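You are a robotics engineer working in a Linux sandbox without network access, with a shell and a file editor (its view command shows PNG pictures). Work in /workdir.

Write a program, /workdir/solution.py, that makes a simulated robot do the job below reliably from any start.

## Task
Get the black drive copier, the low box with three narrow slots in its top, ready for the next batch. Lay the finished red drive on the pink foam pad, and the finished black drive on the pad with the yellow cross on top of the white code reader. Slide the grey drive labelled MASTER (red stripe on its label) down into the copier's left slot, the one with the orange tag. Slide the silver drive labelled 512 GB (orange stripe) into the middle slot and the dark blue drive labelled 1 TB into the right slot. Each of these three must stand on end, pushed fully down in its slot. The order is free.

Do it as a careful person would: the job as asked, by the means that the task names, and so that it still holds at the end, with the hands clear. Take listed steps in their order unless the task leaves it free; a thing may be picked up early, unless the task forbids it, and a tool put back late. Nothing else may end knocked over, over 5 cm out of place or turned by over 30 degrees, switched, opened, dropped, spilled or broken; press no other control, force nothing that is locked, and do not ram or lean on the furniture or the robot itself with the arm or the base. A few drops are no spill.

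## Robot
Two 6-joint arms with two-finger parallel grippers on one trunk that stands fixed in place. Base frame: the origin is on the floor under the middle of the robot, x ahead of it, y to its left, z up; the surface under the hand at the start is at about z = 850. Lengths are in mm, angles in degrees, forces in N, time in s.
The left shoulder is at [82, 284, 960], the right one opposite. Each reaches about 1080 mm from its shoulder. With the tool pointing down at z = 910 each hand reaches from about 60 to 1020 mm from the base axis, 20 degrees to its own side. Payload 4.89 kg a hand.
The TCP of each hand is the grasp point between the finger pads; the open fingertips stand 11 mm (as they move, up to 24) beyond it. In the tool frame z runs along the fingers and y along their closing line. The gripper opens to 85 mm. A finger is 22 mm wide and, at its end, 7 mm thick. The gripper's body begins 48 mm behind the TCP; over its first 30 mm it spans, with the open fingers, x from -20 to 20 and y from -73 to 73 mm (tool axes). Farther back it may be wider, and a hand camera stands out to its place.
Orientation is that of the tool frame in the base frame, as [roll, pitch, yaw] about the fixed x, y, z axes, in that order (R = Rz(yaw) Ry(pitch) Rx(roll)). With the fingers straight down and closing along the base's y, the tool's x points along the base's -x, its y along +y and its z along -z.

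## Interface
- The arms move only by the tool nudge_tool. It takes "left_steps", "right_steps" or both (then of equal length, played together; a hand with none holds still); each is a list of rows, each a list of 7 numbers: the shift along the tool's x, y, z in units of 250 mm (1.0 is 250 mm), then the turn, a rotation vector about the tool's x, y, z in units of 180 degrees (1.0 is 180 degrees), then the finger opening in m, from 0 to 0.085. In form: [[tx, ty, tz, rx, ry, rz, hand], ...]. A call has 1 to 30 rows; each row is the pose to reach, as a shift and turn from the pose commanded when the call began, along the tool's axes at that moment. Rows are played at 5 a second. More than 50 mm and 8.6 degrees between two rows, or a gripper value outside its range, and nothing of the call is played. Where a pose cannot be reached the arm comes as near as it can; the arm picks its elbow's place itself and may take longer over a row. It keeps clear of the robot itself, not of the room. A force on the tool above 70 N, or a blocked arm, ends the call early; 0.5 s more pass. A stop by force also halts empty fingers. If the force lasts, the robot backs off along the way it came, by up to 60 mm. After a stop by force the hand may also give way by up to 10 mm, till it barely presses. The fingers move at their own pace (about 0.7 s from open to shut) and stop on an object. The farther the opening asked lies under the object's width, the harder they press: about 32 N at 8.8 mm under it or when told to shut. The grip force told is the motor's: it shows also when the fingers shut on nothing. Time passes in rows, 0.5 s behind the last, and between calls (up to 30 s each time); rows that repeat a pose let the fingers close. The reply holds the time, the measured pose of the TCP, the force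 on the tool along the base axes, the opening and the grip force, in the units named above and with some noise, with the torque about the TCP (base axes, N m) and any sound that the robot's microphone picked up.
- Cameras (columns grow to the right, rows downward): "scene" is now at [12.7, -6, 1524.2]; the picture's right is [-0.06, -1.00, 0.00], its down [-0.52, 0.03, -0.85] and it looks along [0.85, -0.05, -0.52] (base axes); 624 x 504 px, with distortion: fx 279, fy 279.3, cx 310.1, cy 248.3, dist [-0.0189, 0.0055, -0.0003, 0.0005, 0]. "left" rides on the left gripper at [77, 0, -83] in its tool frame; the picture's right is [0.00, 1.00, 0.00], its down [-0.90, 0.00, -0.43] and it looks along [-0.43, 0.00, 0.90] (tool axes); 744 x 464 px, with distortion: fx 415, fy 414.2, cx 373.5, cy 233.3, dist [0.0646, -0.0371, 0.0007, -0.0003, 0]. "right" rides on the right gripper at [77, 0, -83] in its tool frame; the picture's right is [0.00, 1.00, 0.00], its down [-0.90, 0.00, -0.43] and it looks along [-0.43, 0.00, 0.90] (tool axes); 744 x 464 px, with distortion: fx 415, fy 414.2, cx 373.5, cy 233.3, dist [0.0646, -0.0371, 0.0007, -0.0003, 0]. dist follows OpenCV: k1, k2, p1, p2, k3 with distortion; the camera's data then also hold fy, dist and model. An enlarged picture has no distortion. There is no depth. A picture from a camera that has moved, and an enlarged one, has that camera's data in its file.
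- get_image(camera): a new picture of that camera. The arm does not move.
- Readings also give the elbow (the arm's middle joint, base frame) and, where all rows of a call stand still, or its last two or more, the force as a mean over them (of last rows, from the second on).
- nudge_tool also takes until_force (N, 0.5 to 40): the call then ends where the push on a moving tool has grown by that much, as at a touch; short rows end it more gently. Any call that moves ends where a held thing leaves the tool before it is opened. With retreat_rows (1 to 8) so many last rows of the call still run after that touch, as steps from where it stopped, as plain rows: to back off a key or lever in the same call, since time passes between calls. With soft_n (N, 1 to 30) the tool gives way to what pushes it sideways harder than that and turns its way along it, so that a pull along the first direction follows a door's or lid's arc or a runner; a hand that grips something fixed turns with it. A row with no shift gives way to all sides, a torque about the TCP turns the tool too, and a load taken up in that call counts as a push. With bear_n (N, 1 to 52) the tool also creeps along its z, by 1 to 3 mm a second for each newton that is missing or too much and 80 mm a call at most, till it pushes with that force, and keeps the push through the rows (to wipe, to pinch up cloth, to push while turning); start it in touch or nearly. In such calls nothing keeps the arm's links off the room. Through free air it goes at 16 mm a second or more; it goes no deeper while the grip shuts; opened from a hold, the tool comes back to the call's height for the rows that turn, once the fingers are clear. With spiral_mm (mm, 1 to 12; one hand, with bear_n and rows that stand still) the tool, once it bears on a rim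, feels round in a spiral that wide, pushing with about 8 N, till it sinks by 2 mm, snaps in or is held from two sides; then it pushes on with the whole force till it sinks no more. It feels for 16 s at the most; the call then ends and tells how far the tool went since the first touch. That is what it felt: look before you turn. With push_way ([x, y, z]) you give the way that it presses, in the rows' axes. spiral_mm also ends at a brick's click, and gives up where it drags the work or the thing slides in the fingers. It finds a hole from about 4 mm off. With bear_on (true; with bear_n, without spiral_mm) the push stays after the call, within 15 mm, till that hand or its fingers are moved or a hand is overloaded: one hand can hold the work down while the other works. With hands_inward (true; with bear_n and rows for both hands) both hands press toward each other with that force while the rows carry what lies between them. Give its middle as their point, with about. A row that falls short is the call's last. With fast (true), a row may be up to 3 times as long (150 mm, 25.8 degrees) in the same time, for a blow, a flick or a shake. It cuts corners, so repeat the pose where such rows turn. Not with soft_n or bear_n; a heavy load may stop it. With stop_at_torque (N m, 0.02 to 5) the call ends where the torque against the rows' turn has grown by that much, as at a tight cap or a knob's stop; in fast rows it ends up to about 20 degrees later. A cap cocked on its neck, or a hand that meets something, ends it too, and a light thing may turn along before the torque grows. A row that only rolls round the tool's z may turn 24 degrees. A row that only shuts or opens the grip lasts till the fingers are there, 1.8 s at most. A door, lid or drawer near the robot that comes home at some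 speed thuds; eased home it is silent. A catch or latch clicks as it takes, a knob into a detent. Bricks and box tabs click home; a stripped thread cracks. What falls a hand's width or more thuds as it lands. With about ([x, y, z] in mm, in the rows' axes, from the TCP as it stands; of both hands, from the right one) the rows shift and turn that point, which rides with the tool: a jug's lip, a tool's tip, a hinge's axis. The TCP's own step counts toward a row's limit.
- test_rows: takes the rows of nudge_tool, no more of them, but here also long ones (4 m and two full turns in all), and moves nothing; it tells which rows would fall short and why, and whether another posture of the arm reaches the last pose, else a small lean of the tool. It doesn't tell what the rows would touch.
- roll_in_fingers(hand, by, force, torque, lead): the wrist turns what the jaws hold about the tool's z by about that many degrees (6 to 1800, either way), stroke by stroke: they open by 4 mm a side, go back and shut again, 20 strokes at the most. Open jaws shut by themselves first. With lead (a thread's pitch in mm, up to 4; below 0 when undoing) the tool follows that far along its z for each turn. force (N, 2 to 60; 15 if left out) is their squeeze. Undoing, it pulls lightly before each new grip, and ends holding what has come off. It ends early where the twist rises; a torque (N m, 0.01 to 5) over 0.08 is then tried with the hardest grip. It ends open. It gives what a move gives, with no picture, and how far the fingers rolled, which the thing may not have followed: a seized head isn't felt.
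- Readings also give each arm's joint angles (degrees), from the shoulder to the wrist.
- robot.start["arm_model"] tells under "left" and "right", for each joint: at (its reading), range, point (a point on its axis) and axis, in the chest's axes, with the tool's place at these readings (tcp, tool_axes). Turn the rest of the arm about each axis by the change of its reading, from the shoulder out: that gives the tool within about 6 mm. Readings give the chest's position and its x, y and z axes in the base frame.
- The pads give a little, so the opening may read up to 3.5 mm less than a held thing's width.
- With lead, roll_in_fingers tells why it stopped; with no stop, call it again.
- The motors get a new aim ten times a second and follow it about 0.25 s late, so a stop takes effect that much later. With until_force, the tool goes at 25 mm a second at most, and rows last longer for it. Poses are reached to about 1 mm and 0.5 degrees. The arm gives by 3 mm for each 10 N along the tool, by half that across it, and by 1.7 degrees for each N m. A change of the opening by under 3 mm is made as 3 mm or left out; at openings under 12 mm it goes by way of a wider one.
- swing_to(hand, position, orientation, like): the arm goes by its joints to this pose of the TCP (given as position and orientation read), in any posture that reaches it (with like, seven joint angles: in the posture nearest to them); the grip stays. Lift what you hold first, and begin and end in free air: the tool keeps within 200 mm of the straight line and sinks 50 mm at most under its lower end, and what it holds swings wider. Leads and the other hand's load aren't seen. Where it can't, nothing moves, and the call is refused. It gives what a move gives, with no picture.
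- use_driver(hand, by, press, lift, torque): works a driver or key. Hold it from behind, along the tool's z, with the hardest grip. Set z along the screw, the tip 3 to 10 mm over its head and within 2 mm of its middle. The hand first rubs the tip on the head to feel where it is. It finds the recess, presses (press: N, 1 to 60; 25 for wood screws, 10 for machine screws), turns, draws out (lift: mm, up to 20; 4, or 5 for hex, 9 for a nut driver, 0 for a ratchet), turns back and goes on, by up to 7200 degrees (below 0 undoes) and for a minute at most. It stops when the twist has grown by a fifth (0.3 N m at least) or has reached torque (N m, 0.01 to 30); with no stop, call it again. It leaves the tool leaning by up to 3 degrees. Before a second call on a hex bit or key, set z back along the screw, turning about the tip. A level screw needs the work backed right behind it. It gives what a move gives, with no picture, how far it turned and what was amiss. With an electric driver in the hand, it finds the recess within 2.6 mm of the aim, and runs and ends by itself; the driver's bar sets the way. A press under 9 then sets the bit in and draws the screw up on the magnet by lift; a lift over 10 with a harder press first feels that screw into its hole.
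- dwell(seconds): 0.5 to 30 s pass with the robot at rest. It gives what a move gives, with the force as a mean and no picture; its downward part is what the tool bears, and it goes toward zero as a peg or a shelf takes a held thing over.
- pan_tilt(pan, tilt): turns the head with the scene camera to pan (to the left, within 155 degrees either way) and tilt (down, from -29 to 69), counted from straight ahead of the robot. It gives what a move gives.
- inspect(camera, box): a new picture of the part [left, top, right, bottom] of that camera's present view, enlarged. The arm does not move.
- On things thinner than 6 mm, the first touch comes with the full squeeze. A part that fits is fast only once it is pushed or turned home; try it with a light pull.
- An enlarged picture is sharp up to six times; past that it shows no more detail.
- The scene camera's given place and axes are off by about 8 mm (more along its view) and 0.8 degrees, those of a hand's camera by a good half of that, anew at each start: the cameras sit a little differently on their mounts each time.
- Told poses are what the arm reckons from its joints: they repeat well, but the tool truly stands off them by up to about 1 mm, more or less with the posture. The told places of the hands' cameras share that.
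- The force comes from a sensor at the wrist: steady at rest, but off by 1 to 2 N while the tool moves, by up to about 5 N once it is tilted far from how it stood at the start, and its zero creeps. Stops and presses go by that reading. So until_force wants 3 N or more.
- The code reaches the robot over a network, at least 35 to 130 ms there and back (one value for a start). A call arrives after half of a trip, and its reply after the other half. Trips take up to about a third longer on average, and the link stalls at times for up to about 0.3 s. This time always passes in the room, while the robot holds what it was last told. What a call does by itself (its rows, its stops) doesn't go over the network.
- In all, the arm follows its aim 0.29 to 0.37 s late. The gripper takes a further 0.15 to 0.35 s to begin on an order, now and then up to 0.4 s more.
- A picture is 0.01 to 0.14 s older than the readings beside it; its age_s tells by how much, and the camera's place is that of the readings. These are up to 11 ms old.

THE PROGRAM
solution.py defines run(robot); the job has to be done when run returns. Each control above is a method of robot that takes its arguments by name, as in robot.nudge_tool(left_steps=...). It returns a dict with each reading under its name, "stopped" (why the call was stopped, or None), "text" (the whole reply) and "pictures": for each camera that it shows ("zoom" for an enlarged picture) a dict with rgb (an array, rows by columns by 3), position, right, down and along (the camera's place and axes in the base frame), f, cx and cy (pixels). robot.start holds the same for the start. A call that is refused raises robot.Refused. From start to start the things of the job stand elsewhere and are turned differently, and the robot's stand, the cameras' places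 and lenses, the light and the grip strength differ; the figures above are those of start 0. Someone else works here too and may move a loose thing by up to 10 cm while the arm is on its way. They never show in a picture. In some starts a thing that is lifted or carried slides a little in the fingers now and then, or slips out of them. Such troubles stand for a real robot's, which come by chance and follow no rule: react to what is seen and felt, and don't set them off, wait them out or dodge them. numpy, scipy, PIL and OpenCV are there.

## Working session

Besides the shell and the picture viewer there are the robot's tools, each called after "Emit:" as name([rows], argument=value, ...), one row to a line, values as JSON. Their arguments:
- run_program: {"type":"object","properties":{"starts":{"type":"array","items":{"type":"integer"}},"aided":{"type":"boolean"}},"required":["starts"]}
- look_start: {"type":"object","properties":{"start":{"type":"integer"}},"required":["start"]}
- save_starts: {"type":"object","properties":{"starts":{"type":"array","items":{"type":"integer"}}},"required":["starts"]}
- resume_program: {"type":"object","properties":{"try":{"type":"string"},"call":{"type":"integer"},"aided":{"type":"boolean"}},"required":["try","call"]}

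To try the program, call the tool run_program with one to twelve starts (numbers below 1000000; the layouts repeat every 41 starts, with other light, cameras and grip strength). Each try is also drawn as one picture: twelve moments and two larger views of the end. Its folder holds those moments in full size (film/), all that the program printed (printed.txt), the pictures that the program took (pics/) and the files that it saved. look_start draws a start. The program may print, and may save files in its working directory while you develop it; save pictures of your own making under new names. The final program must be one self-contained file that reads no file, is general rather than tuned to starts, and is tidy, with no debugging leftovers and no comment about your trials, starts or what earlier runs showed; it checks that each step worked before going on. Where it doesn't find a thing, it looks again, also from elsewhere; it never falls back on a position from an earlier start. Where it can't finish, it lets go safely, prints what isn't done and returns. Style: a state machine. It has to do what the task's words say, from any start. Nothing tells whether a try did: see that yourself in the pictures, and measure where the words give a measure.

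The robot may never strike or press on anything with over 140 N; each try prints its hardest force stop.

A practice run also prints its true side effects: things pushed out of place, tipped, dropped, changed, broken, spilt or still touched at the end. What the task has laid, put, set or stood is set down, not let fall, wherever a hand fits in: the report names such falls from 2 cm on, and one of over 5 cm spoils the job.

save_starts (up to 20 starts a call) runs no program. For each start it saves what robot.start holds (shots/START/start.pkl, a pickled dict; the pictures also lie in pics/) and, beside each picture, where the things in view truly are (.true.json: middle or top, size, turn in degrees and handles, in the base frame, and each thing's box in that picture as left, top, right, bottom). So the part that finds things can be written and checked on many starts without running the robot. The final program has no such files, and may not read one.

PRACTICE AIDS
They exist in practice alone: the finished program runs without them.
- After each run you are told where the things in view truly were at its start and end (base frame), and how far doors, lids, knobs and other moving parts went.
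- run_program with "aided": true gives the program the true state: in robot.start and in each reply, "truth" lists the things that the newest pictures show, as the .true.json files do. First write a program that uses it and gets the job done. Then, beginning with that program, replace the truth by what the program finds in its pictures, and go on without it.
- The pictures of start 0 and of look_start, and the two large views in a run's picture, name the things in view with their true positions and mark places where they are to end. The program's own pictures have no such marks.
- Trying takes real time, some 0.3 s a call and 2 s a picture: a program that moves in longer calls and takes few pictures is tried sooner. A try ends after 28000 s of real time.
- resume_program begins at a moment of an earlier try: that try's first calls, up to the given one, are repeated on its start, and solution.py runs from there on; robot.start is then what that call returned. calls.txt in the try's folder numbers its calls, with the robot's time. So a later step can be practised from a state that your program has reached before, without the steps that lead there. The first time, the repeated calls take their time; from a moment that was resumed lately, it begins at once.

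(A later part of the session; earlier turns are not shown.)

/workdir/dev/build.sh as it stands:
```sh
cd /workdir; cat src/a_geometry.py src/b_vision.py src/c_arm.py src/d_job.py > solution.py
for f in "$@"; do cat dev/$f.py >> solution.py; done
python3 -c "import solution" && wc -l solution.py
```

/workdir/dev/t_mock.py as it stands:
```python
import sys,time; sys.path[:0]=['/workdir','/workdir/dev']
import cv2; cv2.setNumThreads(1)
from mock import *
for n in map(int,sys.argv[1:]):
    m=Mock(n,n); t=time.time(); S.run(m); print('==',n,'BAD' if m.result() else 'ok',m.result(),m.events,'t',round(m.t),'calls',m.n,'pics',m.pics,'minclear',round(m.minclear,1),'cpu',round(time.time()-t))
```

```bash
cd /workdir && cat dev/tail.py; cat dev/st.py; sh dev/build.sh; timeout 550 python3 dev/t_mock.py 0 3 2>&1 | tail -8
```

```text
# ======== development logging
import time as _t, sys as _sys
np.set_printoptions(precision=1, suppress=True, linewidth=200)
class _Proxy:
    def __init__(s, r):
        s._r = r; s.start = r.start; s.Refused = r.Refused; s.truth = []; s.n = 0; s.time = 0; s._keep(r.start)
    def _keep(s, r):
        t = r.get('truth')
        if t and r.get('pictures'): s.truth = t['things'] if isinstance(t, dict) else t
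    def __getattr__(s, k):
        f = getattr(s._r, k)
        def g(**kw):
            r = f(**kw); s.n += 1; s._keep(r); s.time = r.get('time_s', s.time)
            if k == 'nudge_tool':
                h = 'left' if 'left_steps' in kw else 'right'
                extra = [l for l in r['text'].split('\n') if not l.startswith(('left', 'right', 'chest', 'head', 'time', 'stops so far'))]
                print(f" #{s.n} t{s.time} {h[0]} n{len(kw[h+'_steps'])} {r[h+'_position']} {r[h+'_orientation']} F{r[h+'_contact_force']} g{r[h+'_grip_width']}/{r[h+'_grip_force']}", {a: b for a, b in kw.items() if 'steps' not in a} or '', ' | '.join(extra).replace('the force on the tool changed by as much as was asked; the commanded pose now lies on the row\'s line, as far along as the tool got', 'touch'))
            else: print(f" #{s.n} {k} {kw}")
            return r
        return g
def _err(pose, kind='solid-state drive'):
    T = [t for t in _P.truth if t['name'] == kind]
    if not T: return ''
    t = min(T, key=lambda t: norm(np.array(t.get('centre', t.get('top')))[:2] - pose[:2, 3]))
    c = np.array(t.get('centre', t.get('top')))
    return f"err {pose[:3,3]-c} tyaw {t.get('yaw')} ttilt {t.get('tilt')}"
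def _fmt(p): return f"{p[:3,3]} yaw {yaw_of(p):.1f} tilt {np.degrees(np.arccos(np.clip(p[2,2],-1,1))):.1f}"
_fl, _f, _ff, _adj = find_label, find, find_foam, adjust
def find_label(view, name, *a, **k):
    s = _fl(view, name, *a, **k)
    print('    label', name, 'None' if s is None else f"{_fmt(s.pose)} like {s.likeness:.2f} sup {s.support:.2f} {_err(s.pose)}")
    return s
def find(view, pattern, *a, **k):
    s = _f(view, pattern, *a, **k)
    n = {id(SLOT): 'slot', id(TAGGED_SLOT): 'tag', id(CROSS): 'cross'}.get(id(pattern), 'other')
    print('    find', n, 'None' if s is None else f"{_fmt(s.pose)} like {s.likeness:.2f} sup {s.support:.2f} {_err(s.pose, 'code reader pad' if n=='cross' else 'solid-state drive' if n=='other' else 'drive copier source slot')}")
    return s
def find_foam(*a, **k):
    p = _ff(*a, **k); print('    foam', None if p is None else _fmt(p) + ' ' + _err(p, 'antistatic foam pad')); return p
_fb = find_back
def find_back(*a, **k):
    p = _fb(*a, **k); print('    back', None if p is None else _fmt(p.pose) + f' sup {p.support:.2f} ' + _err(p.pose)); return p
def adjust(*a):
    t = _t.time(); r = _adj(*a); print('    adjust', to_vector(r[0]).round(2).tolist(), 'secs', round(_t.time() - t, 1), {n: _err(p)[:22] for n, p in r[1].items() if n!='tag'}); return r
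def _wrap(n):
    f = getattr(Job, n)
    def g(s, *a, **k):
        print('STATE:', n, s.name, 't', _P.time); t = _t.process_time()
        r = f(s, *a, **k)
        if n == 'examine' and r is State.GRASP: print('    plan', to_vector(s.plan.grasp @ turn('x', 180)), s.plan.opening, s.plan.anchor, _fmt(s.plan.place), 'cpu', round(_t.process_time() - t, 1))
        if n == 'survey': print('    bench', {k: _fmt(p) for k, p in s.bench.items()})
        return r
    setattr(Job, n, g)
for _n in [s.name.lower() for s in State if s is not State.END]: _wrap(_n)
_lih = Job.locate_in_hand
def _lih2(s, *a, **k):
    b = s.load.copy(); r = _lih(s, *a, **k); print('    inhand change', to_vector(inverse(b) @ s.load)); return r
Job.locate_in_hand = _lih2
def run(robot):
    global _P
    _P = _Proxy(robot)
    import io, contextlib, traceback
    with open('log.txt', 'w') as f, contextlib.redirect_stdout(f):
        try: Job(_P).run()
        except Exception: traceback.print_exc(file=f)
    print(''.join(l for l in open('log.txt') if not l.startswith((' #', '    ', 'STATE')))[-900:])
import sys,re
for d in sys.argv[1:]:
    L=open(d+'/log.txt').read().split('\n'); out=[]; cur=None
    for l in L:
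        if l.startswith('STATE:'):
            _,s,n,_,t=l.split()
            if s=='choose': continue
            if n!=cur: out.append(f'\n  {n}@{t}:'); cur=n
            out.append({'examine':'e','grasp':'g','lay':'L','insert':'I'}.get(s,s.upper()))
        elif l and not l.startswith(' '): out.append('<'+l[:70]+'>')
        elif 'inhand change' in l:
            v=[abs(float(x)) for x in re.findall(r'-?\d+\.\d*(?:e[-+]\d+)?',l)]
            if max(v)>3: out.append('~%.0fmm%.0f°'%(max(v[:3]),max(v[3:])))
        elif l.startswith('    plan right'): out.append('RIGHT')
    print(d,' '.join(out))
1486 solution.py
All five drives are in place.
== 0 ok [] [] t 212 calls 110 pics 60 minclear 13.6 cpu 29
All five drives are in place.
== 3 ok [] [] t 233 calls 120 pics 65 minclear 15.6 cpu 30
```

```bash
cd /workdir && sh dev/build.sh tail
```

```text
1554 solution.py
```

Emit:
run_program(starts=[2066,2067,2068,2069,2070,2071,2072,2073,2074,2075,2076,2077], aided=true)

```text
start 2066: the program ran to its end; ended at 354 s after 200 calls; force stops 0; side effects: none; picture: runs/023_start2066/film.png
truly, at the start (base frame, mm): solid-state drive middle [800.0, 72.0, 935.0], turned -92.0 degrees; antistatic foam pad middle [601.0, -26.0, 863.0]; solid-state drive middle [796.0, -38.0, 935.0], turned -92.0 degrees; code reader pad top [610.0, -336.0, 912.0], turned -92.0 degrees; solid-state drive middle [616.0, 335.0, 855.0], turned -48.0 degrees; drive copier source slot top [804.0, 182.0, 890.0], turned -92.0 degrees; solid-state drive middle [609.0, 199.0, 855.0], turned -3.0 degrees; solid-state drive middle [561.0, 91.0, 855.0], turned -99.0 degrees; desiccator door middle [828.0, 495.0, 1114.0], turned to 0.0 degrees (shut 0.0, open 105.0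); solvent dispenser middle [723.0, 315.0, 894.0], turned -92.0 degrees; desiccator nitrogen valve middle [792.0, 364.0, 900.0], turned to -0.0 degrees (shut 0.0, open 90.0); pen middle [622.0, -131.0, 855.0], turned -6.0 degrees; cleanroom wiper middle [625.0, 464.0, 853.0], its own corners [[570.0, 516.0, 851.0], [568.0, 511.0, 851.0], [573.0, 509.0, 852.0], [580.0, 512.0, 854.0]], 30% lying open; drive copier power switch middle [696.0, -70.0, 885.0], turned to 7.0 degrees (shut -7.0, open 7.0); code reader scan button middle [533.0, -365.0, 886.0], slid to -0.0 (shut 0.0, open 2.0); drive copier mode dial middle [697.0, 109.0, 891.0], turned to -60.0 degrees (shut -60.0, open 60.0)
truly, at the end (base frame, mm): solid-state drive middle [599.0, -25.0, 880.0], turned 0.0 degrees; antistatic foam pad middle [601.0, -26.0, 863.0]; solid-state drive middle [610.0, -336.0, 917.0], turned -3.0 degrees; code reader pad top [610.0, -336.0, 912.0], turned -92.0 degrees; solid-state drive middle [803.0, 182.0, 940.0], turned -2.0 degrees; drive copier source slot top [804.0, 182.0, 890.0], turned -92.0 degrees; solid-state drive middle [799.0, 72.0, 940.0], turned 0.0 degrees; drive copier middle slot top [800.0, 72.0, 890.0], turned -92.0 degrees; solid-state drive middle [796.0, -37.0, 940.0], turned -177.0 degrees; code reader scan button middle [533.0, -365.0, 886.0], slid to -0.0 (shut 0.0, open 2.0); memory card middle [593.0, 580.0, 852.0], turned -82.0 degrees; cleanroom wiper middle [625.0, 464.0, 853.0], its own corners [[570.0, 516.0, 851.0], [568.0, 511.0, 851.0], [573.0, 509.0, 852.0], [580.0, 512.0, 854.0]], 30% lying open
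truly, parts that move: desiccator door turns from 0 (shut) to 105 (open) degrees: 0 at the start, 0 to 0 on the way, 0 at the end; desiccator nitrogen valve turns from 0 (shut) to 90 (open) degrees: -0 at the start, -0 to -0 on the way, -0 at the end; drive copier power switch turns from -7 (shut) to 7 (open) degrees: 7 at the start, 7 to 7 on the way, 7 at the end; code reader scan button slides from 0 (shut) to 2 (open) mm: -0 at the start, -0 to -0 on the way, -0 at the end; drive copier mode dial turns from -60 (shut) to 60 (open) degrees: -60 at the start, -60 to -60 on the way, -60 at the end; drive copier stop button slides from 0 (shut) to 2 (open) mm: -0 at the start, -0 to -0 on the way, -0 at the end; drive copier start button slides from 0 (shut) to 2 (open) mm: -0 at the start, -0 to -0 on the way, -0 at the end; desiccator power switch turns from -7 (shut) to 7 (open) degrees: 7 at the start, 7 to 7 on the way, 7 at the end
GRASP (silver): the drive left the fingers
LAY (blue): the drive left the fingers
All five drives are in place.

start 2067: the program ran to its end; ended at 474 s after 269 calls; force stops 0; side effects: none; picture: runs/023_start2067/film.png
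truly, at the start (base frame, mm): solid-state drive middle [807.0, -1.0, 935.0], turned -95.0 degrees; antistatic foam pad middle [604.0, -90.0, 863.0]; solid-state drive middle [798.0, -111.0, 935.0], turned -95.0 degrees; code reader pad top [599.0, -401.0, 912.0], turned -95.0 degrees; solid-state drive middle [631.0, 239.0, 855.0], turned -3.0 degrees; solid-state drive middle [623.0, 134.0, 855.0], turned -6.0 degrees; solid-state drive middle [568.0, 33.0, 855.0], turned 22.0 degrees; solvent dispenser middle [742.0, 245.0, 894.0], turned -95.0 degrees; cleanroom wiper middle [650.0, 397.0, 853.0], its own corners [[598.0, 452.0, 851.0], [595.0, 447.0, 851.0], [600.0, 445.0, 852.0], [607.0, 448.0, 854.0]], 30% lying open; desiccator nitrogen valve middle [813.0, 290.0, 900.0], turned to -0.0 degrees (shut 0.0, open 90.0); drive copier mode dial middle [706.0, 40.0, 891.0], turned to -60.0 degrees (shut -60.0, open 60.0); desiccator door middle [855.0, 419.0, 1114.0], turned to 0.0 degrees (shut 0.0, open 105.0); antistatic brush middle [774.0, 398.0, 857.0], turned -92.0 degrees; pen middle [621.0, -197.0, 855.0], turned -9.0 degrees; drive copier power switch middle [698.0, -139.0, 885.0], turned to 7.0 degrees (shut -7.0, open 7.0); drive copier start button middle [709.0, -25.0, 896.0], slid to -0.0 (shut 0.0, open 2.0)
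truly, at the end (base frame, mm): solid-state drive middle [605.0, -90.0, 880.0], turned -3.0 degrees; antistatic foam pad middle [604.0, -90.0, 863.0]; solid-state drive middle [602.0, -401.0, 917.0], turned -95.0 degrees; code reader pad top [599.0, -401.0, 912.0], turned -95.0 degrees; solid-state drive middle [816.0, 108.0, 940.0], turned -135.0 degrees; drive copier source slot top [816.0, 108.0, 890.0], turned -95.0 degrees; solid-state drive middle [807.0, 0.0, 940.0], turned -7.0 degrees; drive copier middle slot top [807.0, -1.0, 890.0], turned -95.0 degrees; solid-state drive middle [799.0, -111.0, 940.0], turned -4.0 degrees; code reader scan button middle [521.0, -427.0, 886.0], slid to -0.0 (shut 0.0, open 2.0); memory card middle [623.0, 515.0, 852.0], turned -85.0 degrees; cleanroom wiper middle [650.0, 397.0, 853.0], its own corners [[598.0, 452.0, 851.0], [595.0, 447.0, 851.0], [600.0, 445.0, 852.0], [607.0, 448.0, 854.0]], 30% lying open
truly, parts that move: desiccator nitrogen valve turns from 0 (shut) to 90 (open) degrees: -0 at the start, -0 to -0 on the way, -0 at the end; drive copier mode dial turns from -60 (shut) to 60 (open) degrees: -60 at the start, -60 to -60 on the way, -60 at the end; desiccator door turns from 0 (shut) to 105 (open) degrees: 0 at the start, 0 to 0 on the way, 0 at the end; drive copier power switch turns from -7 (shut) to 7 (open) degrees: 7 at the start, 7 to 7 on the way, 7 at the end; drive copier start button slides from 0 (shut) to 2 (open) mm: -0 at the start, -0 to -0 on the way, -0 at the end; drive copier stop button slides from 0 (shut) to 2 (open) mm: -0 at the start, -0 to -0 on the way, -0 at the end; code reader scan button slides from 0 (shut) to 2 (open) mm: -0 at the start, -0 to -0 on the way, -0 at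 the end; desiccator power switch turns from -7 (shut) to 7 (open) degrees: 7 at the start, 7 to 7 on the way, 7 at the end
LAY (master): the drive left the fingers
INSERT (master): the drive left the fingers
INSERT (master): the drive left the fingers
All five drives are in place.

start 2068: the program ran to its end; ended at 311 s after 189 calls; force stops 0; side effects: none; picture: runs/023_start2068/film.png
truly, at the start (base frame, mm): solid-state drive middle [828.0, 61.0, 935.0], turned -95.0 degrees; antistatic foam pad middle [625.0, -27.0, 863.0]; solid-state drive middle [818.0, -49.0, 935.0], turned -95.0 degrees; code reader pad top [617.0, -337.0, 912.0], turned -95.0 degrees; solid-state drive middle [591.0, 332.0, 855.0], turned -25.0 degrees; solid-state drive middle [615.0, 206.0, 855.0], turned 174.0 degrees; solid-state drive middle [654.0, 76.0, 855.0], turned -5.0 degrees; solvent dispenser middle [764.0, 307.0, 894.0], turned -95.0 degrees; desiccator nitrogen valve middle [835.0, 353.0, 900.0], turned to -0.0 degrees (shut 0.0, open 90.0); cleanroom wiper middle [673.0, 460.0, 853.0], its own corners [[621.0, 516.0, 851.0], [619.0, 510.0, 851.0], [624.0, 508.0, 852.0], [631.0, 512.0, 854.0]], 30% lying open; drive copier mode dial middle [727.0, 103.0, 891.0], turned to -60.0 degrees (shut -60.0, open 60.0); pen middle [640.0, -134.0, 855.0], turned -9.0 degrees; desiccator door middle [878.0, 481.0, 1114.0], turned to 0.0 degrees (shut 0.0, open 105.0); code reader scan button middle [539.0, -363.0, 886.0], slid to -0.0 (shut 0.0, open 2.0); drive copier power switch middle [718.0, -76.0, 885.0], turned to 7.0 degrees (shut -7.0, open 7.0); antistatic brush middle [798.0, 461.0, 857.0], turned -92.0 degrees
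truly, at the end (base frame, mm): solid-state drive middle [625.0, -26.0, 880.0], turned -3.0 degrees; antistatic foam pad middle [625.0, -27.0, 863.0]; solid-state drive middle [619.0, -338.0, 917.0], turned -5.0 degrees; code reader pad top [617.0, -337.0, 912.0], turned -95.0 degrees; solid-state drive middle [837.0, 170.0, 940.0], turned 0.0 degrees; drive copier source slot top [838.0, 170.0, 890.0], turned -95.0 degrees; solid-state drive middle [828.0, 61.0, 940.0], turned -5.0 degrees; drive copier middle slot top [828.0, 61.0, 890.0], turned -95.0 degrees; solid-state drive middle [819.0, -49.0, 940.0], turned 176.0 degrees; code reader scan button middle [539.0, -363.0, 886.0], slid to -0.0 (shut 0.0, open 2.0)
truly, parts that move: desiccator nitrogen valve turns from 0 (shut) to 90 (open) degrees: -0 at the start, -0 to -0 on the way, -0 at the end; drive copier mode dial turns from -60 (shut) to 60 (open) degrees: -60 at the start, -60 to -60 on the way, -60 at the end; desiccator door turns from 0 (shut) to 105 (open) degrees: 0 at the start, 0 to 0 on the way, 0 at the end; code reader scan button slides from 0 (shut) to 2 (open) mm: -0 at the start, -0 to -0 on the way, -0 at the end; drive copier power switch turns from -7 (shut) to 7 (open) degrees: 7 at the start, 7 to 7 on the way, 7 at the end; drive copier stop button slides from 0 (shut) to 2 (open) mm: -0 at the start, -0 to -0 on the way, -0 at the end; drive copier start button slides from 0 (shut) to 2 (open) mm: -0 at the start, -0 to -0 on the way, -0 at the end; desiccator power switch turns from -7 (shut) to 7 (open) degrees: 7 at the start, 7 to 7 on the way, 7 at the end
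All five drives are in place.

start 2069: the program ran to its end; ended at 312 s after 191 calls; force stops 0; side effects: none; picture: runs/023_start2069/film.png
truly, at the start (base frame, mm): solid-state drive middle [803.0, 42.0, 935.0], turned -93.0 degrees; antistatic foam pad middle [603.0, -52.0, 863.0]; solid-state drive middle [798.0, -67.0, 935.0], turned -93.0 degrees; code reader pad top [607.0, -363.0, 912.0], turned -93.0 degrees; solid-state drive middle [610.0, 283.0, 855.0], turned -60.0 degrees; solid-state drive middle [615.0, 172.0, 855.0], turned -4.0 degrees; solid-state drive middle [578.0, 54.0, 855.0], turned -61.0 degrees; pen middle [623.0, -158.0, 855.0], turned -7.0 degrees; solvent dispenser middle [731.0, 287.0, 894.0], turned -93.0 degrees; drive copier mode dial middle [701.0, 81.0, 891.0], turned to -60.0 degrees (shut -60.0, open 60.0); drive copier power switch middle [698.0, -98.0, 885.0], turned to 7.0 degrees (shut -7.0, open 7.0); drive copier stop button middle [704.0, -25.0, 896.0], slid to -0.0 (shut 0.0, open 2.0); drive copier start button middle [706.0, 16.0, 896.0], slid to -0.0 (shut 0.0, open 2.0); code reader scan button middle [530.0, -391.0, 886.0], slid to -0.0 (shut 0.0, open 2.0); desiccator door middle [839.0, 464.0, 1114.0], turned to 0.0 degrees (shut 0.0, open 105.0); cleanroom wiper middle [635.0, 436.0, 853.0], its own corners [[581.0, 490.0, 851.0], [579.0, 485.0, 851.0], [583.0, 483.0, 852.0], [590.0, 486.0, 854.0]], 30% lying open
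truly, at the end (base frame, mm): solid-state drive middle [602.0, -52.0, 880.0], turned -1.0 degrees; antistatic foam pad middle [603.0, -52.0, 863.0]; solid-state drive middle [605.0, -360.0, 917.0], turned -3.0 degrees; code reader pad top [607.0, -363.0, 912.0], turned -93.0 degrees; solid-state drive middle [810.0, 153.0, 940.0], turned -3.0 degrees; drive copier source slot top [809.0, 152.0, 890.0], turned -93.0 degrees; solid-state drive middle [803.0, 42.0, 940.0], turned -4.0 degrees; drive copier middle slot top [803.0, 42.0, 890.0], turned -93.0 degrees; solid-state drive middle [798.0, -67.0, 940.0], turned 66.0 degrees; code reader scan button middle [530.0, -391.0, 886.0], slid to -0.0 (shut 0.0, open 2.0); memory card middle [605.0, 554.0, 852.0], turned -83.0 degrees; cleanroom wiper middle [635.0, 436.0, 853.0], its own corners [[581.0, 490.0, 851.0], [579.0, 485.0, 851.0], [583.0, 483.0, 852.0], [590.0, 486.0, 854.0]], 30% lying open
truly, parts that move: drive copier mode dial turns from -60 (shut) to 60 (open) degrees: -60 at the start, -60 to -60 on the way, -60 at the end; drive copier power switch turns from -7 (shut) to 7 (open) degrees: 7 at the start, 7 to 7 on the way, 7 at the end; drive copier stop button slides from 0 (shut) to 2 (open) mm: -0 at the start, -0 to -0 on the way, -0 at the end; drive copier start button slides from 0 (shut) to 2 (open) mm: -0 at the start, -0 to -0 on the way, -0 at the end; code reader scan button slides from 0 (shut) to 2 (open) mm: -0 at the start, -0 to -0 on the way, -0 at the end; desiccator door turns from 0 (shut) to 105 (open) degrees: 0 at the start, 0 to 0 on the way, 0 at the end; desiccator nitrogen valve turns from 0 (shut) to 90 (open) degrees: -0 at the start, -0 to -0 on the way, -0 at the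 end; desiccator power switch turns from -7 (shut) to 7 (open) degrees: 7 at the start, 7 to 7 on the way, 7 at the end
All five drives are in place.

start 2070: the program ran to its end; ended at 455 s after 264 calls; force stops 0; side effects: none; picture: runs/023_start2070/film.png
truly, at the start (base frame, mm): solid-state drive middle [833.0, 15.0, 935.0], turned -96.0 degrees; antistatic foam pad middle [628.0, -70.0, 863.0]; solid-state drive middle [822.0, -94.0, 935.0], turned -96.0 degrees; code reader pad top [617.0, -380.0, 912.0], turned -96.0 degrees; solid-state drive middle [641.0, 274.0, 855.0], turned -3.0 degrees; solid-state drive middle [662.0, 154.0, 855.0], turned 159.0 degrees; solid-state drive middle [582.0, 38.0, 855.0], turned -59.0 degrees; pen middle [643.0, -177.0, 855.0], turned -10.0 degrees; drive copier power switch middle [721.0, -120.0, 885.0], turned to 7.0 degrees (shut -7.0, open 7.0); code reader scan button middle [539.0, -405.0, 886.0], slid to -0.0 (shut 0.0, open 2.0); drive copier stop button middle [730.0, -48.0, 896.0], slid to -0.0 (shut 0.0, open 2.0); drive copier start button middle [734.0, -7.0, 896.0], slid to -0.0 (shut 0.0, open 2.0); solvent dispenser middle [772.0, 262.0, 894.0], turned -96.0 degrees; drive copier mode dial middle [733.0, 58.0, 891.0], turned to -60.0 degrees (shut -60.0, open 60.0); monitor middle [1031.0, -136.0, 1074.0], turned -96.0 degrees; cleanroom wiper middle [684.0, 417.0, 853.0], its own corners [[632.0, 473.0, 851.0], [630.0, 467.0, 851.0], [634.0, 465.0, 852.0], [642.0, 468.0, 854.0]], 30% lying open
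truly, at the end (base frame, mm): solid-state drive middle [628.0, -69.0, 880.0], turned -4.0 degrees; antistatic foam pad middle [629.0, -70.0, 863.0]; solid-state drive middle [616.0, -379.0, 917.0], turned -6.0 degrees; code reader pad top [617.0, -380.0, 912.0], turned -96.0 degrees; solid-state drive middle [844.0, 124.0, 940.0], turned -173.0 degrees; drive copier source slot top [844.0, 124.0, 890.0], turned -96.0 degrees; solid-state drive middle [832.0, 15.0, 940.0], turned -21.0 degrees; drive copier middle slot top [833.0, 15.0, 890.0], turned -96.0 degrees; solid-state drive middle [823.0, -94.0, 940.0], turned -6.0 degrees; code reader scan button middle [539.0, -405.0, 886.0], slid to -0.0 (shut 0.0, open 2.0)
truly, parts that move: drive copier power switch turns from -7 (shut) to 7 (open) degrees: 7 at the start, 7 to 7 on the way, 7 at the end; code reader scan button slides from 0 (shut) to 2 (open) mm: -0 at the start, -0 to -0 on the way, -0 at the end; drive copier stop button slides from 0 (shut) to 2 (open) mm: -0 at the start, -0 to -0 on the way, -0 at the end; drive copier start button slides from 0 (shut) to 2 (open) mm: -0 at the start, -0 to -0 on the way, -0 at the end; drive copier mode dial turns from -60 (shut) to 60 (open) degrees: -60 at the start, -60 to -60 on the way, -60 at the end; desiccator nitrogen valve turns from 0 (shut) to 90 (open) degrees: -0 at the start, -0 to -0 on the way, -0 at the end; test bench cards drawer slides from 0 (shut) to 380 (open) mm: 0 at the start, 0 to 0 on the way, 0 at the end; ioniser fan dial turns from -30 (shut) to 30 (open) degrees: -30 at the start, -30 to -30 on the way, -30 at the end
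LAY (red): the drive left the fingers
INSERT (silver): the drive left the fingers
INSERT (master): the drive left the fingers
All five drives are in place.

start 2071: the program ran to its end; ended at 355 s after 209 calls; force stops 0; side effects: none; picture: runs/023_start2071/film.png
truly, at the start (base frame, mm): solid-state drive middle [834.0, -18.0, 935.0], turned -95.0 degrees; antistatic foam pad middle [630.0, -104.0, 863.0]; solid-state drive middle [824.0, -127.0, 935.0], turned -95.0 degrees; code reader pad top [621.0, -414.0, 912.0], turned -95.0 degrees; solid-state drive middle [638.0, 212.0, 855.0], turned -5.0 degrees; solid-state drive middle [651.0, 120.0, 855.0], turned -6.0 degrees; solid-state drive middle [654.0, 4.0, 855.0], turned -40.0 degrees; pen middle [645.0, -211.0, 855.0], turned -9.0 degrees; drive copier power switch middle [723.0, -153.0, 885.0], turned to 7.0 degrees (shut -7.0, open 7.0); drive copier stop button middle [732.0, -81.0, 896.0], slid to -0.0 (shut 0.0, open 2.0); code reader scan button middle [543.0, -439.0, 886.0], slid to -0.0 (shut 0.0, open 2.0); drive copier start button middle [736.0, -40.0, 896.0], slid to -0.0 (shut 0.0, open 2.0); drive copier mode dial middle [734.0, 25.0, 891.0], turned to -60.0 degrees (shut -60.0, open 60.0); solvent dispenser middle [772.0, 229.0, 894.0], turned -95.0 degrees; cleanroom wiper middle [682.0, 383.0, 853.0], its own corners [[630.0, 439.0, 851.0], [628.0, 433.0, 851.0], [633.0, 431.0, 852.0], [640.0, 434.0, 854.0]], 30% lying open; desiccator door middle [887.0, 403.0, 1114.0], turned to 0.0 degrees (shut 0.0, open 105.0)
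truly, at the end (base frame, mm): solid-state drive middle [631.0, -103.0, 880.0], turned -3.0 degrees; antistatic foam pad middle [630.0, -104.0, 863.0]; solid-state drive middle [621.0, -413.0, 917.0], turned -96.0 degrees; code reader pad top [621.0, -414.0, 912.0], turned -95.0 degrees; solid-state drive middle [844.0, 92.0, 940.0], turned -6.0 degrees; drive copier source slot top [844.0, 92.0, 890.0], turned -95.0 degrees; solid-state drive middle [835.0, -18.0, 940.0], turned -5.0 degrees; drive copier middle slot top [834.0, -18.0, 890.0], turned -95.0 degrees; solid-state drive middle [824.0, -126.0, 940.0], turned 174.0 degrees; code reader scan button middle [543.0, -439.0, 886.0], slid to -0.0 (shut 0.0, open 2.0); memory card middle [657.0, 501.0, 852.0], turned -85.0 degrees
truly, parts that move: drive copier power switch turns from -7 (shut) to 7 (open) degrees: 7 at the start, 7 to 7 on the way, 7 at the end; drive copier stop button slides from 0 (shut) to 2 (open) mm: -0 at the start, -0 to -0 on the way, -0 at the end; code reader scan button slides from 0 (shut) to 2 (open) mm: -0 at the start, -0 to -0 on the way, -0 at the end; drive copier start button slides from 0 (shut) to 2 (open) mm: -0 at the start, -0 to -0 on the way, -0 at the end; drive copier mode dial turns from -60 (shut) to 60 (open) degrees: -60 at the start, -60 to -59.8 on the way, -59.8 at the end; desiccator door turns from 0 (shut) to 105 (open) degrees: 0 at the start, 0 to 0 on the way, 0 at the end; test bench cards drawer slides from 0 (shut) to 380 (open) mm: 0 at the start, 0 to 0 on the way, 0 at the end; desiccator nitrogen valve turns from 0 (shut) to 90 (open) degrees: -0 at the start, -0 to -0 on the way, -0 at the end
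LAY (red): the drive left the fingers
All five drives are in place.

start 2072: the program ran to its end; ended at 304 s after 191 calls; force stops 0; side effects: none; picture: runs/023_start2072/film.png
truly, at the start (base frame, mm): solid-state drive middle [802.0, 166.0, 935.0], turned -85.0 degrees; antistatic foam pad middle [618.0, 43.0, 863.0]; solid-state drive middle [812.0, 56.0, 935.0], turned -85.0 degrees; code reader pad top [666.0, -264.0, 912.0], turned -85.0 degrees; solid-state drive middle [582.0, 391.0, 855.0], turned 69.0 degrees; solid-state drive middle [529.0, 257.0, 855.0], turned -8.0 degrees; solid-state drive middle [562.0, 145.0, 855.0], turned -94.0 degrees; desiccator door middle [776.0, 588.0, 1114.0], turned to 0.0 degrees (shut 0.0, open 105.0); code reader scan button middle [594.0, -302.0, 886.0], slid to -0.0 (shut 0.0, open 2.0); pen middle [652.0, -59.0, 855.0], turned 1.0 degrees; solvent dispenser middle [695.0, 397.0, 894.0], turned -85.0 degrees; drive copier power switch middle [718.0, 12.0, 885.0], turned to 7.0 degrees (shut -7.0, open 7.0); cleanroom wiper middle [579.0, 531.0, 853.0], its own corners [[518.0, 577.0, 851.0], [516.0, 571.0, 851.0], [521.0, 570.0, 852.0], [528.0, 574.0, 854.0]], 30% lying open; desiccator nitrogen valve middle [757.0, 454.0, 900.0], turned to -0.0 degrees (shut 0.0, open 90.0); drive copier stop button middle [713.0, 84.0, 896.0], slid to -0.0 (shut 0.0, open 2.0); antistatic brush middle [701.0, 554.0, 857.0], turned -82.0 degrees
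truly, at the end (base frame, mm): solid-state drive middle [617.0, 44.0, 880.0], turned 8.0 degrees; antistatic foam pad middle [618.0, 43.0, 863.0]; solid-state drive middle [668.0, -263.0, 917.0], turned 5.0 degrees; code reader pad top [666.0, -264.0, 912.0], turned -85.0 degrees; solid-state drive middle [793.0, 275.0, 940.0], turned 4.0 degrees; drive copier source slot top [792.0, 275.0, 890.0], turned -85.0 degrees; solid-state drive middle [802.0, 165.0, 940.0], turned -175.0 degrees; drive copier middle slot top [802.0, 166.0, 890.0], turned -85.0 degrees; solid-state drive middle [812.0, 56.0, 940.0], turned 7.0 degrees; cleanroom wiper middle [579.0, 531.0, 853.0], its own corners [[518.0, 577.0, 851.0], [516.0, 571.0, 851.0], [521.0, 570.0, 852.0], [528.0, 574.0, 854.0]], 30% lying open; code reader scan button middle [594.0, -302.0, 886.0], slid to -0.0 (shut 0.0, open 2.0); memory card middle [532.0, 643.0, 852.0], turned -75.0 degrees; desiccator door middle [776.0, 588.0, 1114.0], turned to 0.0 degrees (shut 0.0, open 105.0); flash drive middle [588.0, 638.0, 855.0], turned -93.0 degrees; solvent dispenser middle [695.0, 397.0, 894.0], turned -85.0 degrees
truly, parts that move: desiccator door turns from 0 (shut) to 105 (open) degrees: 0 at the start, 0 to 0 on the way, 0 at the end; code reader scan button slides from 0 (shut) to 2 (open) mm: -0 at the start, -0 to -0 on the way, -0 at the end; drive copier power switch turns from -7 (shut) to 7 (open) degrees: 7 at the start, 7 to 7 on the way, 7 at the end; desiccator nitrogen valve turns from 0 (shut) to 90 (open) degrees: -0 at the start, -0 to -0 on the way, -0 at the end; drive copier stop button slides from 0 (shut) to 2 (open) mm: -0 at the start, -0 to -0 on the way, -0 at the end; drive copier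 start button slides from 0 (shut) to 2 (open) mm: -0 at the start, -0 to -0 on the way, -0 at the end; drive copier mode dial turns from -60 (shut) to 60 (open) degrees: -60 at the start, -60 to -60 on the way, -60 at the end; desiccator power switch turns from -7 (shut) to 7 (open) degrees: 7 at the start, 7 to 7 on the way, 7 at the end
All five drives are in place.

start 2073: the program ran to its end; ended at 278 s after 173 calls; force stops 0; side effects: none; picture: runs/023_start2073/film.png
truly, at the start (base frame, mm): solid-state drive middle [834.0, 16.0, 935.0], turned -95.0 degrees; antistatic foam pad middle [632.0, -73.0, 863.0]; solid-state drive middle [826.0, -93.0, 935.0], turned -95.0 degrees; code reader pad top [627.0, -383.0, 912.0], turned -95.0 degrees; solid-state drive middle [640.0, 279.0, 855.0], turned -98.0 degrees; solid-state drive middle [590.0, 164.0, 855.0], turned -174.0 degrees; solid-state drive middle [635.0, 34.0, 855.0], turned 57.0 degrees; pen middle [648.0, -179.0, 855.0], turned -9.0 degrees; solvent dispenser middle [769.0, 262.0, 894.0], turned -95.0 degrees; drive copier power switch middle [725.0, -121.0, 885.0], turned to 7.0 degrees (shut -7.0, open 7.0); drive copier mode dial middle [733.0, 58.0, 891.0], turned to -60.0 degrees (shut -60.0, open 60.0); code reader scan button middle [549.0, -409.0, 886.0], slid to -0.0 (shut 0.0, open 2.0); cleanroom wiper middle [677.0, 415.0, 853.0], its own corners [[624.0, 470.0, 851.0], [622.0, 464.0, 851.0], [626.0, 462.0, 852.0], [634.0, 466.0, 854.0]], 30% lying open; drive copier stop button middle [733.0, -48.0, 896.0], slid to -0.0 (shut 0.0, open 2.0); drive copier start button middle [736.0, -7.0, 896.0], slid to -0.0 (shut 0.0, open 2.0); desiccator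 nitrogen valve middle [839.0, 308.0, 900.0], turned to -0.0 degrees (shut 0.0, open 90.0)
truly, at the end (base frame, mm): solid-state drive middle [633.0, -72.0, 880.0], turned -3.0 degrees; antistatic foam pad middle [632.0, -73.0, 863.0]; solid-state drive middle [628.0, -382.0, 917.0], turned -4.0 degrees; code reader pad top [627.0, -383.0, 912.0], turned -95.0 degrees; solid-state drive middle [844.0, 126.0, 940.0], turned -30.0 degrees; drive copier source slot top [843.0, 126.0, 890.0], turned -95.0 degrees; solid-state drive middle [835.0, 16.0, 940.0], turned -4.0 degrees; drive copier middle slot top [834.0, 16.0, 890.0], turned -95.0 degrees; solid-state drive middle [826.0, -94.0, 940.0], turned 174.0 degrees; code reader scan button middle [549.0, -409.0, 886.0], slid to -0.0 (shut 0.0, open 2.0); memory card middle [650.0, 533.0, 852.0], turned -85.0 degrees
truly, parts that move: drive copier power switch turns from -7 (shut) to 7 (open) degrees: 7 at the start, 7 to 7 on the way, 7 at the end; drive copier mode dial turns from -60 (shut) to 60 (open) degrees: -60 at the start, -60 to -60 on the way, -60 at the end; code reader scan button slides from 0 (shut) to 2 (open) mm: -0 at the start, -0 to -0 on the way, -0 at the end; drive copier stop button slides from 0 (shut) to 2 (open) mm: -0 at the start, -0 to -0 on the way, -0 at the end; drive copier start button slides from 0 (shut) to 2 (open) mm: -0 at the start, -0 to -0 on the way, -0 at the end; desiccator nitrogen valve turns from 0 (shut) to 90 (open) degrees: -0 at the start, -0 to -0 on the way, -0 at the end; desiccator power switch turns from -7 (shut) to 7 (open) degrees: 7 at the start, 7 to 7 on the way, 7 at the end; test bench cards drawer slides from 0 (shut) to 380 (open) mm: 0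 at the start, 0 to 0 on the way, 0 at the end
All five drives are in place.

start 2074: the program ran to its end; ended at 292 s after 187 calls; force stops 0; side effects: none; picture: runs/023_start2074/film.png
truly, at the start (base frame, mm): solid-state drive middle [803.0, 86.0, 935.0], turned -93.0 degrees; antistatic foam pad middle [602.0, -8.0, 863.0]; solid-state drive middle [797.0, -24.0, 935.0], turned -93.0 degrees; code reader pad top [605.0, -319.0, 912.0], turned -93.0 degrees; solid-state drive middle [574.0, 348.0, 855.0], turned 125.0 degrees; solid-state drive middle [640.0, 217.0, 855.0], turned -92.0 degrees; solid-state drive middle [615.0, 84.0, 855.0], turned 15.0 degrees; pen middle [621.0, -115.0, 855.0], turned -7.0 degrees; solvent dispenser middle [731.0, 330.0, 894.0], turned -93.0 degrees; code reader scan button middle [527.0, -347.0, 886.0], slid to -0.0 (shut 0.0, open 2.0); drive copier power switch middle [697.0, -54.0, 885.0], turned to 7.0 degrees (shut -7.0, open 7.0); cleanroom wiper middle [636.0, 480.0, 853.0], its own corners [[582.0, 534.0, 851.0], [580.0, 529.0, 851.0], [585.0, 527.0, 852.0], [592.0, 530.0, 854.0]], 30% lying open; drive copier mode dial middle [701.0, 125.0, 891.0], turned to -60.0 degrees (shut -60.0, open 60.0); drive copier stop button middle [703.0, 18.0, 896.0], slid to -0.0 (shut 0.0, open 2.0); drive copier start button middle [705.0, 60.0, 896.0], slid to -0.0 (shut 0.0, open 2.0); desiccator door middle [840.0, 507.0, 1114.0], turned to 0.0 degrees (shut 0.0, open 105.0)
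truly, at the end (base frame, mm): solid-state drive middle [602.0, -8.0, 880.0], turned -1.0 degrees; antistatic foam pad middle [602.0, -8.0, 863.0]; solid-state drive middle [603.0, -316.0, 917.0], turned -3.0 degrees; code reader pad top [605.0, -319.0, 912.0], turned -93.0 degrees; solid-state drive middle [809.0, 196.0, 940.0], turned -6.0 degrees; drive copier source slot top [809.0, 195.0, 890.0], turned -93.0 degrees; solid-state drive middle [803.0, 85.0, 940.0], turned 177.0 degrees; drive copier middle slot top [803.0, 86.0, 890.0], turned -93.0 degrees; solid-state drive middle [797.0, -22.0, 940.0], turned -6.0 degrees; code reader scan button middle [527.0, -347.0, 886.0], slid to -0.0 (shut 0.0, open 2.0); cleanroom wiper middle [636.0, 480.0, 853.0], its own corners [[582.0, 534.0, 851.0], [580.0, 529.0, 851.0], [585.0, 527.0, 852.0], [592.0, 530.0, 854.0]], 30% lying open; memory card middle [606.0, 597.0, 852.0], turned -83.0 degrees
truly, parts that move: code reader scan button slides from 0 (shut) to 2 (open) mm: -0 at the start, -0 to -0 on the way, -0 at the end; drive copier power switch turns from -7 (shut) to 7 (open) degrees: 7 at the start, 7 to 7 on the way, 7 at the end; drive copier mode dial turns from -60 (shut) to 60 (open) degrees: -60 at the start, -60 to -60 on the way, -60 at the end; drive copier stop button slides from 0 (shut) to 2 (open) mm: -0 at the start, -0 to -0 on the way, -0 at the end; drive copier start button slides from 0 (shut) to 2 (open) mm: -0 at the start, -0 to -0 on the way, -0 at the end; desiccator door turns from 0 (shut) to 105 (open) degrees: 0 at the start, 0 to 0 on the way, 0 at the end; desiccator nitrogen valve turns from 0 (shut) to 90 (open) degrees: -0 at the start, -0 to -0 on the way, -0 at the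 end; desiccator power switch turns from -7 (shut) to 7 (open) degrees: 7 at the start, 7 to 7 on the way, 7 at the end
All five drives are in place.

start 2075: the program ran to its end; ended at 397 s after 237 calls; force stops 0; side effects: none; picture: runs/023_start2075/film.png
truly, at the start (base frame, mm): solid-state drive middle [810.0, 1.0, 935.0], turned -94.0 degrees; antistatic foam pad middle [608.0, -90.0, 863.0]; solid-state drive middle [802.0, -109.0, 935.0], turned -94.0 degrees; code reader pad top [605.0, -400.0, 912.0], turned -94.0 degrees; solid-state drive middle [602.0, 240.0, 855.0], turned -87.0 degrees; solid-state drive middle [624.0, 135.0, 855.0], turned -5.0 degrees; solid-state drive middle [610.0, 15.0, 855.0], turned 156.0 degrees; pen middle [625.0, -196.0, 855.0], turned -8.0 degrees; solvent dispenser middle [742.0, 247.0, 894.0], turned -94.0 degrees; cleanroom wiper middle [649.0, 398.0, 853.0], its own corners [[596.0, 453.0, 851.0], [594.0, 448.0, 851.0], [599.0, 446.0, 852.0], [606.0, 449.0, 854.0]], 30% lying open; desiccator door middle [854.0, 422.0, 1114.0], turned to 0.0 degrees (shut 0.0, open 105.0); drive copier power switch middle [702.0, -137.0, 885.0], turned to 7.0 degrees (shut -7.0, open 7.0); code reader scan button middle [527.0, -427.0, 886.0], slid to -0.0 (shut 0.0, open 2.0); desiccator nitrogen valve middle [813.0, 293.0, 900.0], turned to -0.0 degrees (shut 0.0, open 90.0); drive copier stop button middle [709.0, -64.0, 896.0], slid to -0.0 (shut 0.0, open 2.0); antistatic brush middle [774.0, 401.0, 857.0], turned -91.0 degrees
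truly, at the end (base frame, mm): solid-state drive middle [609.0, -89.0, 880.0], turned -2.0 degrees; antistatic foam pad middle [608.0, -90.0, 863.0]; solid-state drive middle [606.0, -399.0, 917.0], turned -95.0 degrees; code reader pad top [605.0, -400.0, 912.0], turned -94.0 degrees; solid-state drive middle [818.0, 110.0, 940.0], turned 49.0 degrees; drive copier source slot top [818.0, 111.0, 890.0], turned -94.0 degrees; solid-state drive middle [810.0, 1.0, 940.0], turned 176.0 degrees; drive copier middle slot top [810.0, 1.0, 890.0], turned -94.0 degrees; solid-state drive middle [802.0, -108.0, 940.0], turned 176.0 degrees; code reader scan button middle [527.0, -427.0, 886.0], slid to -0.0 (shut 0.0, open 2.0); memory card middle [622.0, 516.0, 852.0], turned -84.0 degrees; cleanroom wiper middle [649.0, 398.0, 853.0], its own corners [[596.0, 453.0, 851.0], [594.0, 448.0, 851.0], [599.0, 446.0, 852.0], [606.0, 449.0, 854.0]], 30% lying open
truly, parts that move: desiccator door turns from 0 (shut) to 105 (open) degrees: 0 at the start, 0 to 0 on the way, 0 at the end; drive copier power switch turns from -7 (shut) to 7 (open) degrees: 7 at the start, 7 to 7 on the way, 7 at the end; code reader scan button slides from 0 (shut) to 2 (open) mm: -0 at the start, -0 to -0 on the way, -0 at the end; desiccator nitrogen valve turns from 0 (shut) to 90 (open) degrees: -0 at the start, -0 to -0 on the way, -0 at the end; drive copier stop button slides from 0 (shut) to 2 (open) mm: -0 at the start, -0 to -0 on the way, -0 at the end; drive copier start button slides from 0 (shut) to 2 (open) mm: -0 at the start, -0 to -0 on the way, -0 at the end; drive copier mode dial turns from -60 (shut) to 60 (open) degrees: -60 at the start, -60 to -60 on the way, -60 at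 the end; desiccator power switch turns from -7 (shut) to 7 (open) degrees: 7 at the start, 7 to 7 on the way, 7 at the end
INSERT (silver): the drive left the fingers
INSERT (silver): the drive left the fingers
All five drives are in place.

start 2076: the program ran to its end; ended at 319 s after 192 calls; force stops 0; side effects: none; picture: runs/023_start2076/film.png
truly, at the start (base frame, mm): solid-state drive middle [780.0, -26.0, 935.0], turned -97.0 degrees; antistatic foam pad middle [574.0, -106.0, 863.0]; solid-state drive middle [766.0, -135.0, 935.0], turned -97.0 degrees; code reader pad top [556.0, -417.0, 912.0], turned -97.0 degrees; solid-state drive middle [617.0, 247.0, 855.0], turned -80.0 degrees; solid-state drive middle [601.0, 117.0, 855.0], turned -8.0 degrees; solid-state drive middle [537.0, 19.0, 855.0], turned 94.0 degrees; drive copier power switch middle [665.0, -158.0, 885.0], turned to 7.0 degrees (shut -7.0, open 7.0); pen middle [586.0, -214.0, 855.0], turned -11.0 degrees; drive copier stop button middle [676.0, -86.0, 896.0], slid to -0.0 (shut 0.0, open 2.0); drive copier start button middle [681.0, -45.0, 896.0], slid to -0.0 (shut 0.0, open 2.0); code reader scan button middle [477.0, -439.0, 886.0], slid to -0.0 (shut 0.0, open 2.0); drive copier mode dial middle [681.0, 20.0, 891.0], turned to -60.0 degrees (shut -60.0, open 60.0); solvent dispenser middle [725.0, 223.0, 894.0], turned -97.0 degrees; desiccator door middle [844.0, 393.0, 1114.0], turned to 0.0 degrees (shut 0.0, open 105.0); monitor middle [974.0, -181.0, 1074.0], turned -97.0 degrees
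truly, at the end (base frame, mm): solid-state drive middle [574.0, -106.0, 880.0], turned -5.0 degrees; antistatic foam pad middle [574.0, -107.0, 863.0]; solid-state drive middle [557.0, -416.0, 917.0], turned -8.0 degrees; code reader pad top [556.0, -417.0, 912.0], turned -97.0 degrees; solid-state drive middle [794.0, 83.0, 940.0], turned -17.0 degrees; drive copier source slot top [793.0, 83.0, 890.0], turned -97.0 degrees; solid-state drive middle [780.0, -25.0, 940.0], turned -7.0 degrees; drive copier middle slot top [780.0, -26.0, 890.0], turned -97.0 degrees; solid-state drive middle [767.0, -135.0, 940.0], turned -74.0 degrees; code reader scan button middle [477.0, -439.0, 886.0], slid to -0.0 (shut 0.0, open 2.0); memory card middle [617.0, 498.0, 852.0], turned -87.0 degrees; cleanroom wiper middle [639.0, 379.0, 853.0], its own corners [[589.0, 436.0, 851.0], [586.0, 431.0, 851.0], [591.0, 428.0, 852.0], [598.0, 432.0, 854.0]], 30% lying open; flash module middle [624.0, 598.0, 851.0], turned -92.0 degrees
truly, parts that move: drive copier power switch turns from -7 (shut) to 7 (open) degrees: 7 at the start, 7 to 7 on the way, 7 at the end; drive copier stop button slides from 0 (shut) to 2 (open) mm: -0 at the start, -0 to -0 on the way, -0 at the end; drive copier start button slides from 0 (shut) to 2 (open) mm: -0 at the start, -0 to -0 on the way, -0 at the end; code reader scan button slides from 0 (shut) to 2 (open) mm: -0 at the start, -0 to -0 on the way, -0 at the end; drive copier mode dial turns from -60 (shut) to 60 (open) degrees: -60 at the start, -60 to -60 on the way, -60 at the end; desiccator door turns from 0 (shut) to 105 (open) degrees: 0 at the start, 0 to 0 on the way, 0 at the end; desiccator nitrogen valve turns from 0 (shut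) to 90 (open) degrees: -0 at the start, -0 to -0 on the way, -0 at the end; desiccator power switch turns from -7 (shut) to 7 (open) degrees: 7 at the start, 7 to 7 on the way, 7 at the end
All five drives are in place.

start 2077: the program ran to its end; ended at 321 s after 188 calls; force stops 0; side effects: none; picture: runs/023_start2077/film.png
truly, at the start (base frame, mm): solid-state drive middle [802.0, 103.0, 935.0], turned -91.0 degrees; antistatic foam pad middle [605.0, 2.0, 863.0]; solid-state drive middle [800.0, -7.0, 935.0], turned -91.0 degrees; code reader pad top [619.0, -309.0, 912.0], turned -91.0 degrees; solid-state drive middle [618.0, 361.0, 855.0], turned 5.0 degrees; solid-state drive middle [609.0, 227.0, 855.0], turned -2.0 degrees; solid-state drive middle [599.0, 115.0, 855.0], turned -60.0 degrees; code reader scan button middle [542.0, -339.0, 886.0], slid to -0.0 (shut 0.0, open 2.0); solvent dispenser middle [721.0, 345.0, 894.0], turned -91.0 degrees; pen middle [628.0, -104.0, 855.0], turned -5.0 degrees; cleanroom wiper middle [621.0, 491.0, 853.0], its own corners [[565.0, 543.0, 851.0], [563.0, 538.0, 851.0], [568.0, 536.0, 852.0], [574.0, 539.0, 854.0]], 30% lying open; drive copier power switch middle [701.0, -41.0, 885.0], turned to 7.0 degrees (shut -7.0, open 7.0); desiccator door middle [823.0, 526.0, 1114.0], turned to 0.0 degrees (shut 0.0, open 105.0); desiccator nitrogen valve middle [789.0, 395.0, 900.0], turned to -0.0 degrees (shut 0.0, open 90.0); drive copier mode dial middle [698.0, 138.0, 891.0], turned to -60.0 degrees (shut -60.0, open 60.0); drive copier stop button middle [704.0, 32.0, 896.0], slid to -0.0 (shut 0.0, open 2.0)
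truly, at the end (base frame, mm): solid-state drive middle [603.0, 3.0, 880.0], turned 1.0 degrees; antistatic foam pad middle [605.0, 2.0, 863.0]; solid-state drive middle [617.0, -306.0, 917.0], turned -1.0 degrees; code reader pad top [619.0, -309.0, 912.0], turned -91.0 degrees; solid-state drive middle [804.0, 213.0, 940.0], turned -1.0 degrees; drive copier source slot top [804.0, 213.0, 890.0], turned -91.0 degrees; solid-state drive middle [801.0, 103.0, 940.0], turned -84.0 degrees; drive copier middle slot top [802.0, 103.0, 890.0], turned -91.0 degrees; solid-state drive middle [798.0, -7.0, 940.0], turned -69.0 degrees; code reader scan button middle [542.0, -339.0, 886.0], slid to -0.0 (shut 0.0, open 2.0); cleanroom wiper middle [621.0, 491.0, 853.0], its own corners [[565.0, 543.0, 851.0], [563.0, 538.0, 851.0], [568.0, 536.0, 852.0], [574.0, 539.0, 854.0]], 30% lying open; memory card middle [587.0, 607.0, 852.0], turned -81.0 degrees
truly, parts that move: code reader scan button slides from 0 (shut) to 2 (open) mm: -0 at the start, -0 to -0 on the way, -0 at the end; drive copier power switch turns from -7 (shut) to 7 (open) degrees: 7 at the start, 7 to 7 on the way, 7 at the end; desiccator door turns from 0 (shut) to 105 (open) degrees: 0 at the start, 0 to 0 on the way, 0 at the end; desiccator nitrogen valve turns from 0 (shut) to 90 (open) degrees: -0 at the start, -0 to -0 on the way, -0 at the end; drive copier mode dial turns from -60 (shut) to 60 (open) degrees: -60 at the start, -60 to -60 on the way, -60 at the end; drive copier stop button slides from 0 (shut) to 2 (open) mm: -0 at the start, -0 to -0 on the way, -0 at the end; drive copier start button slides from 0 (shut) to 2 (open) mm: -0 at the start, -0 to -0 on the way, -0 at the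 end; desiccator power switch turns from -7 (shut) to 7 (open) degrees: 7 at the start, 7 to 7 on the way, 7 at the end
All five drives are in place.
```

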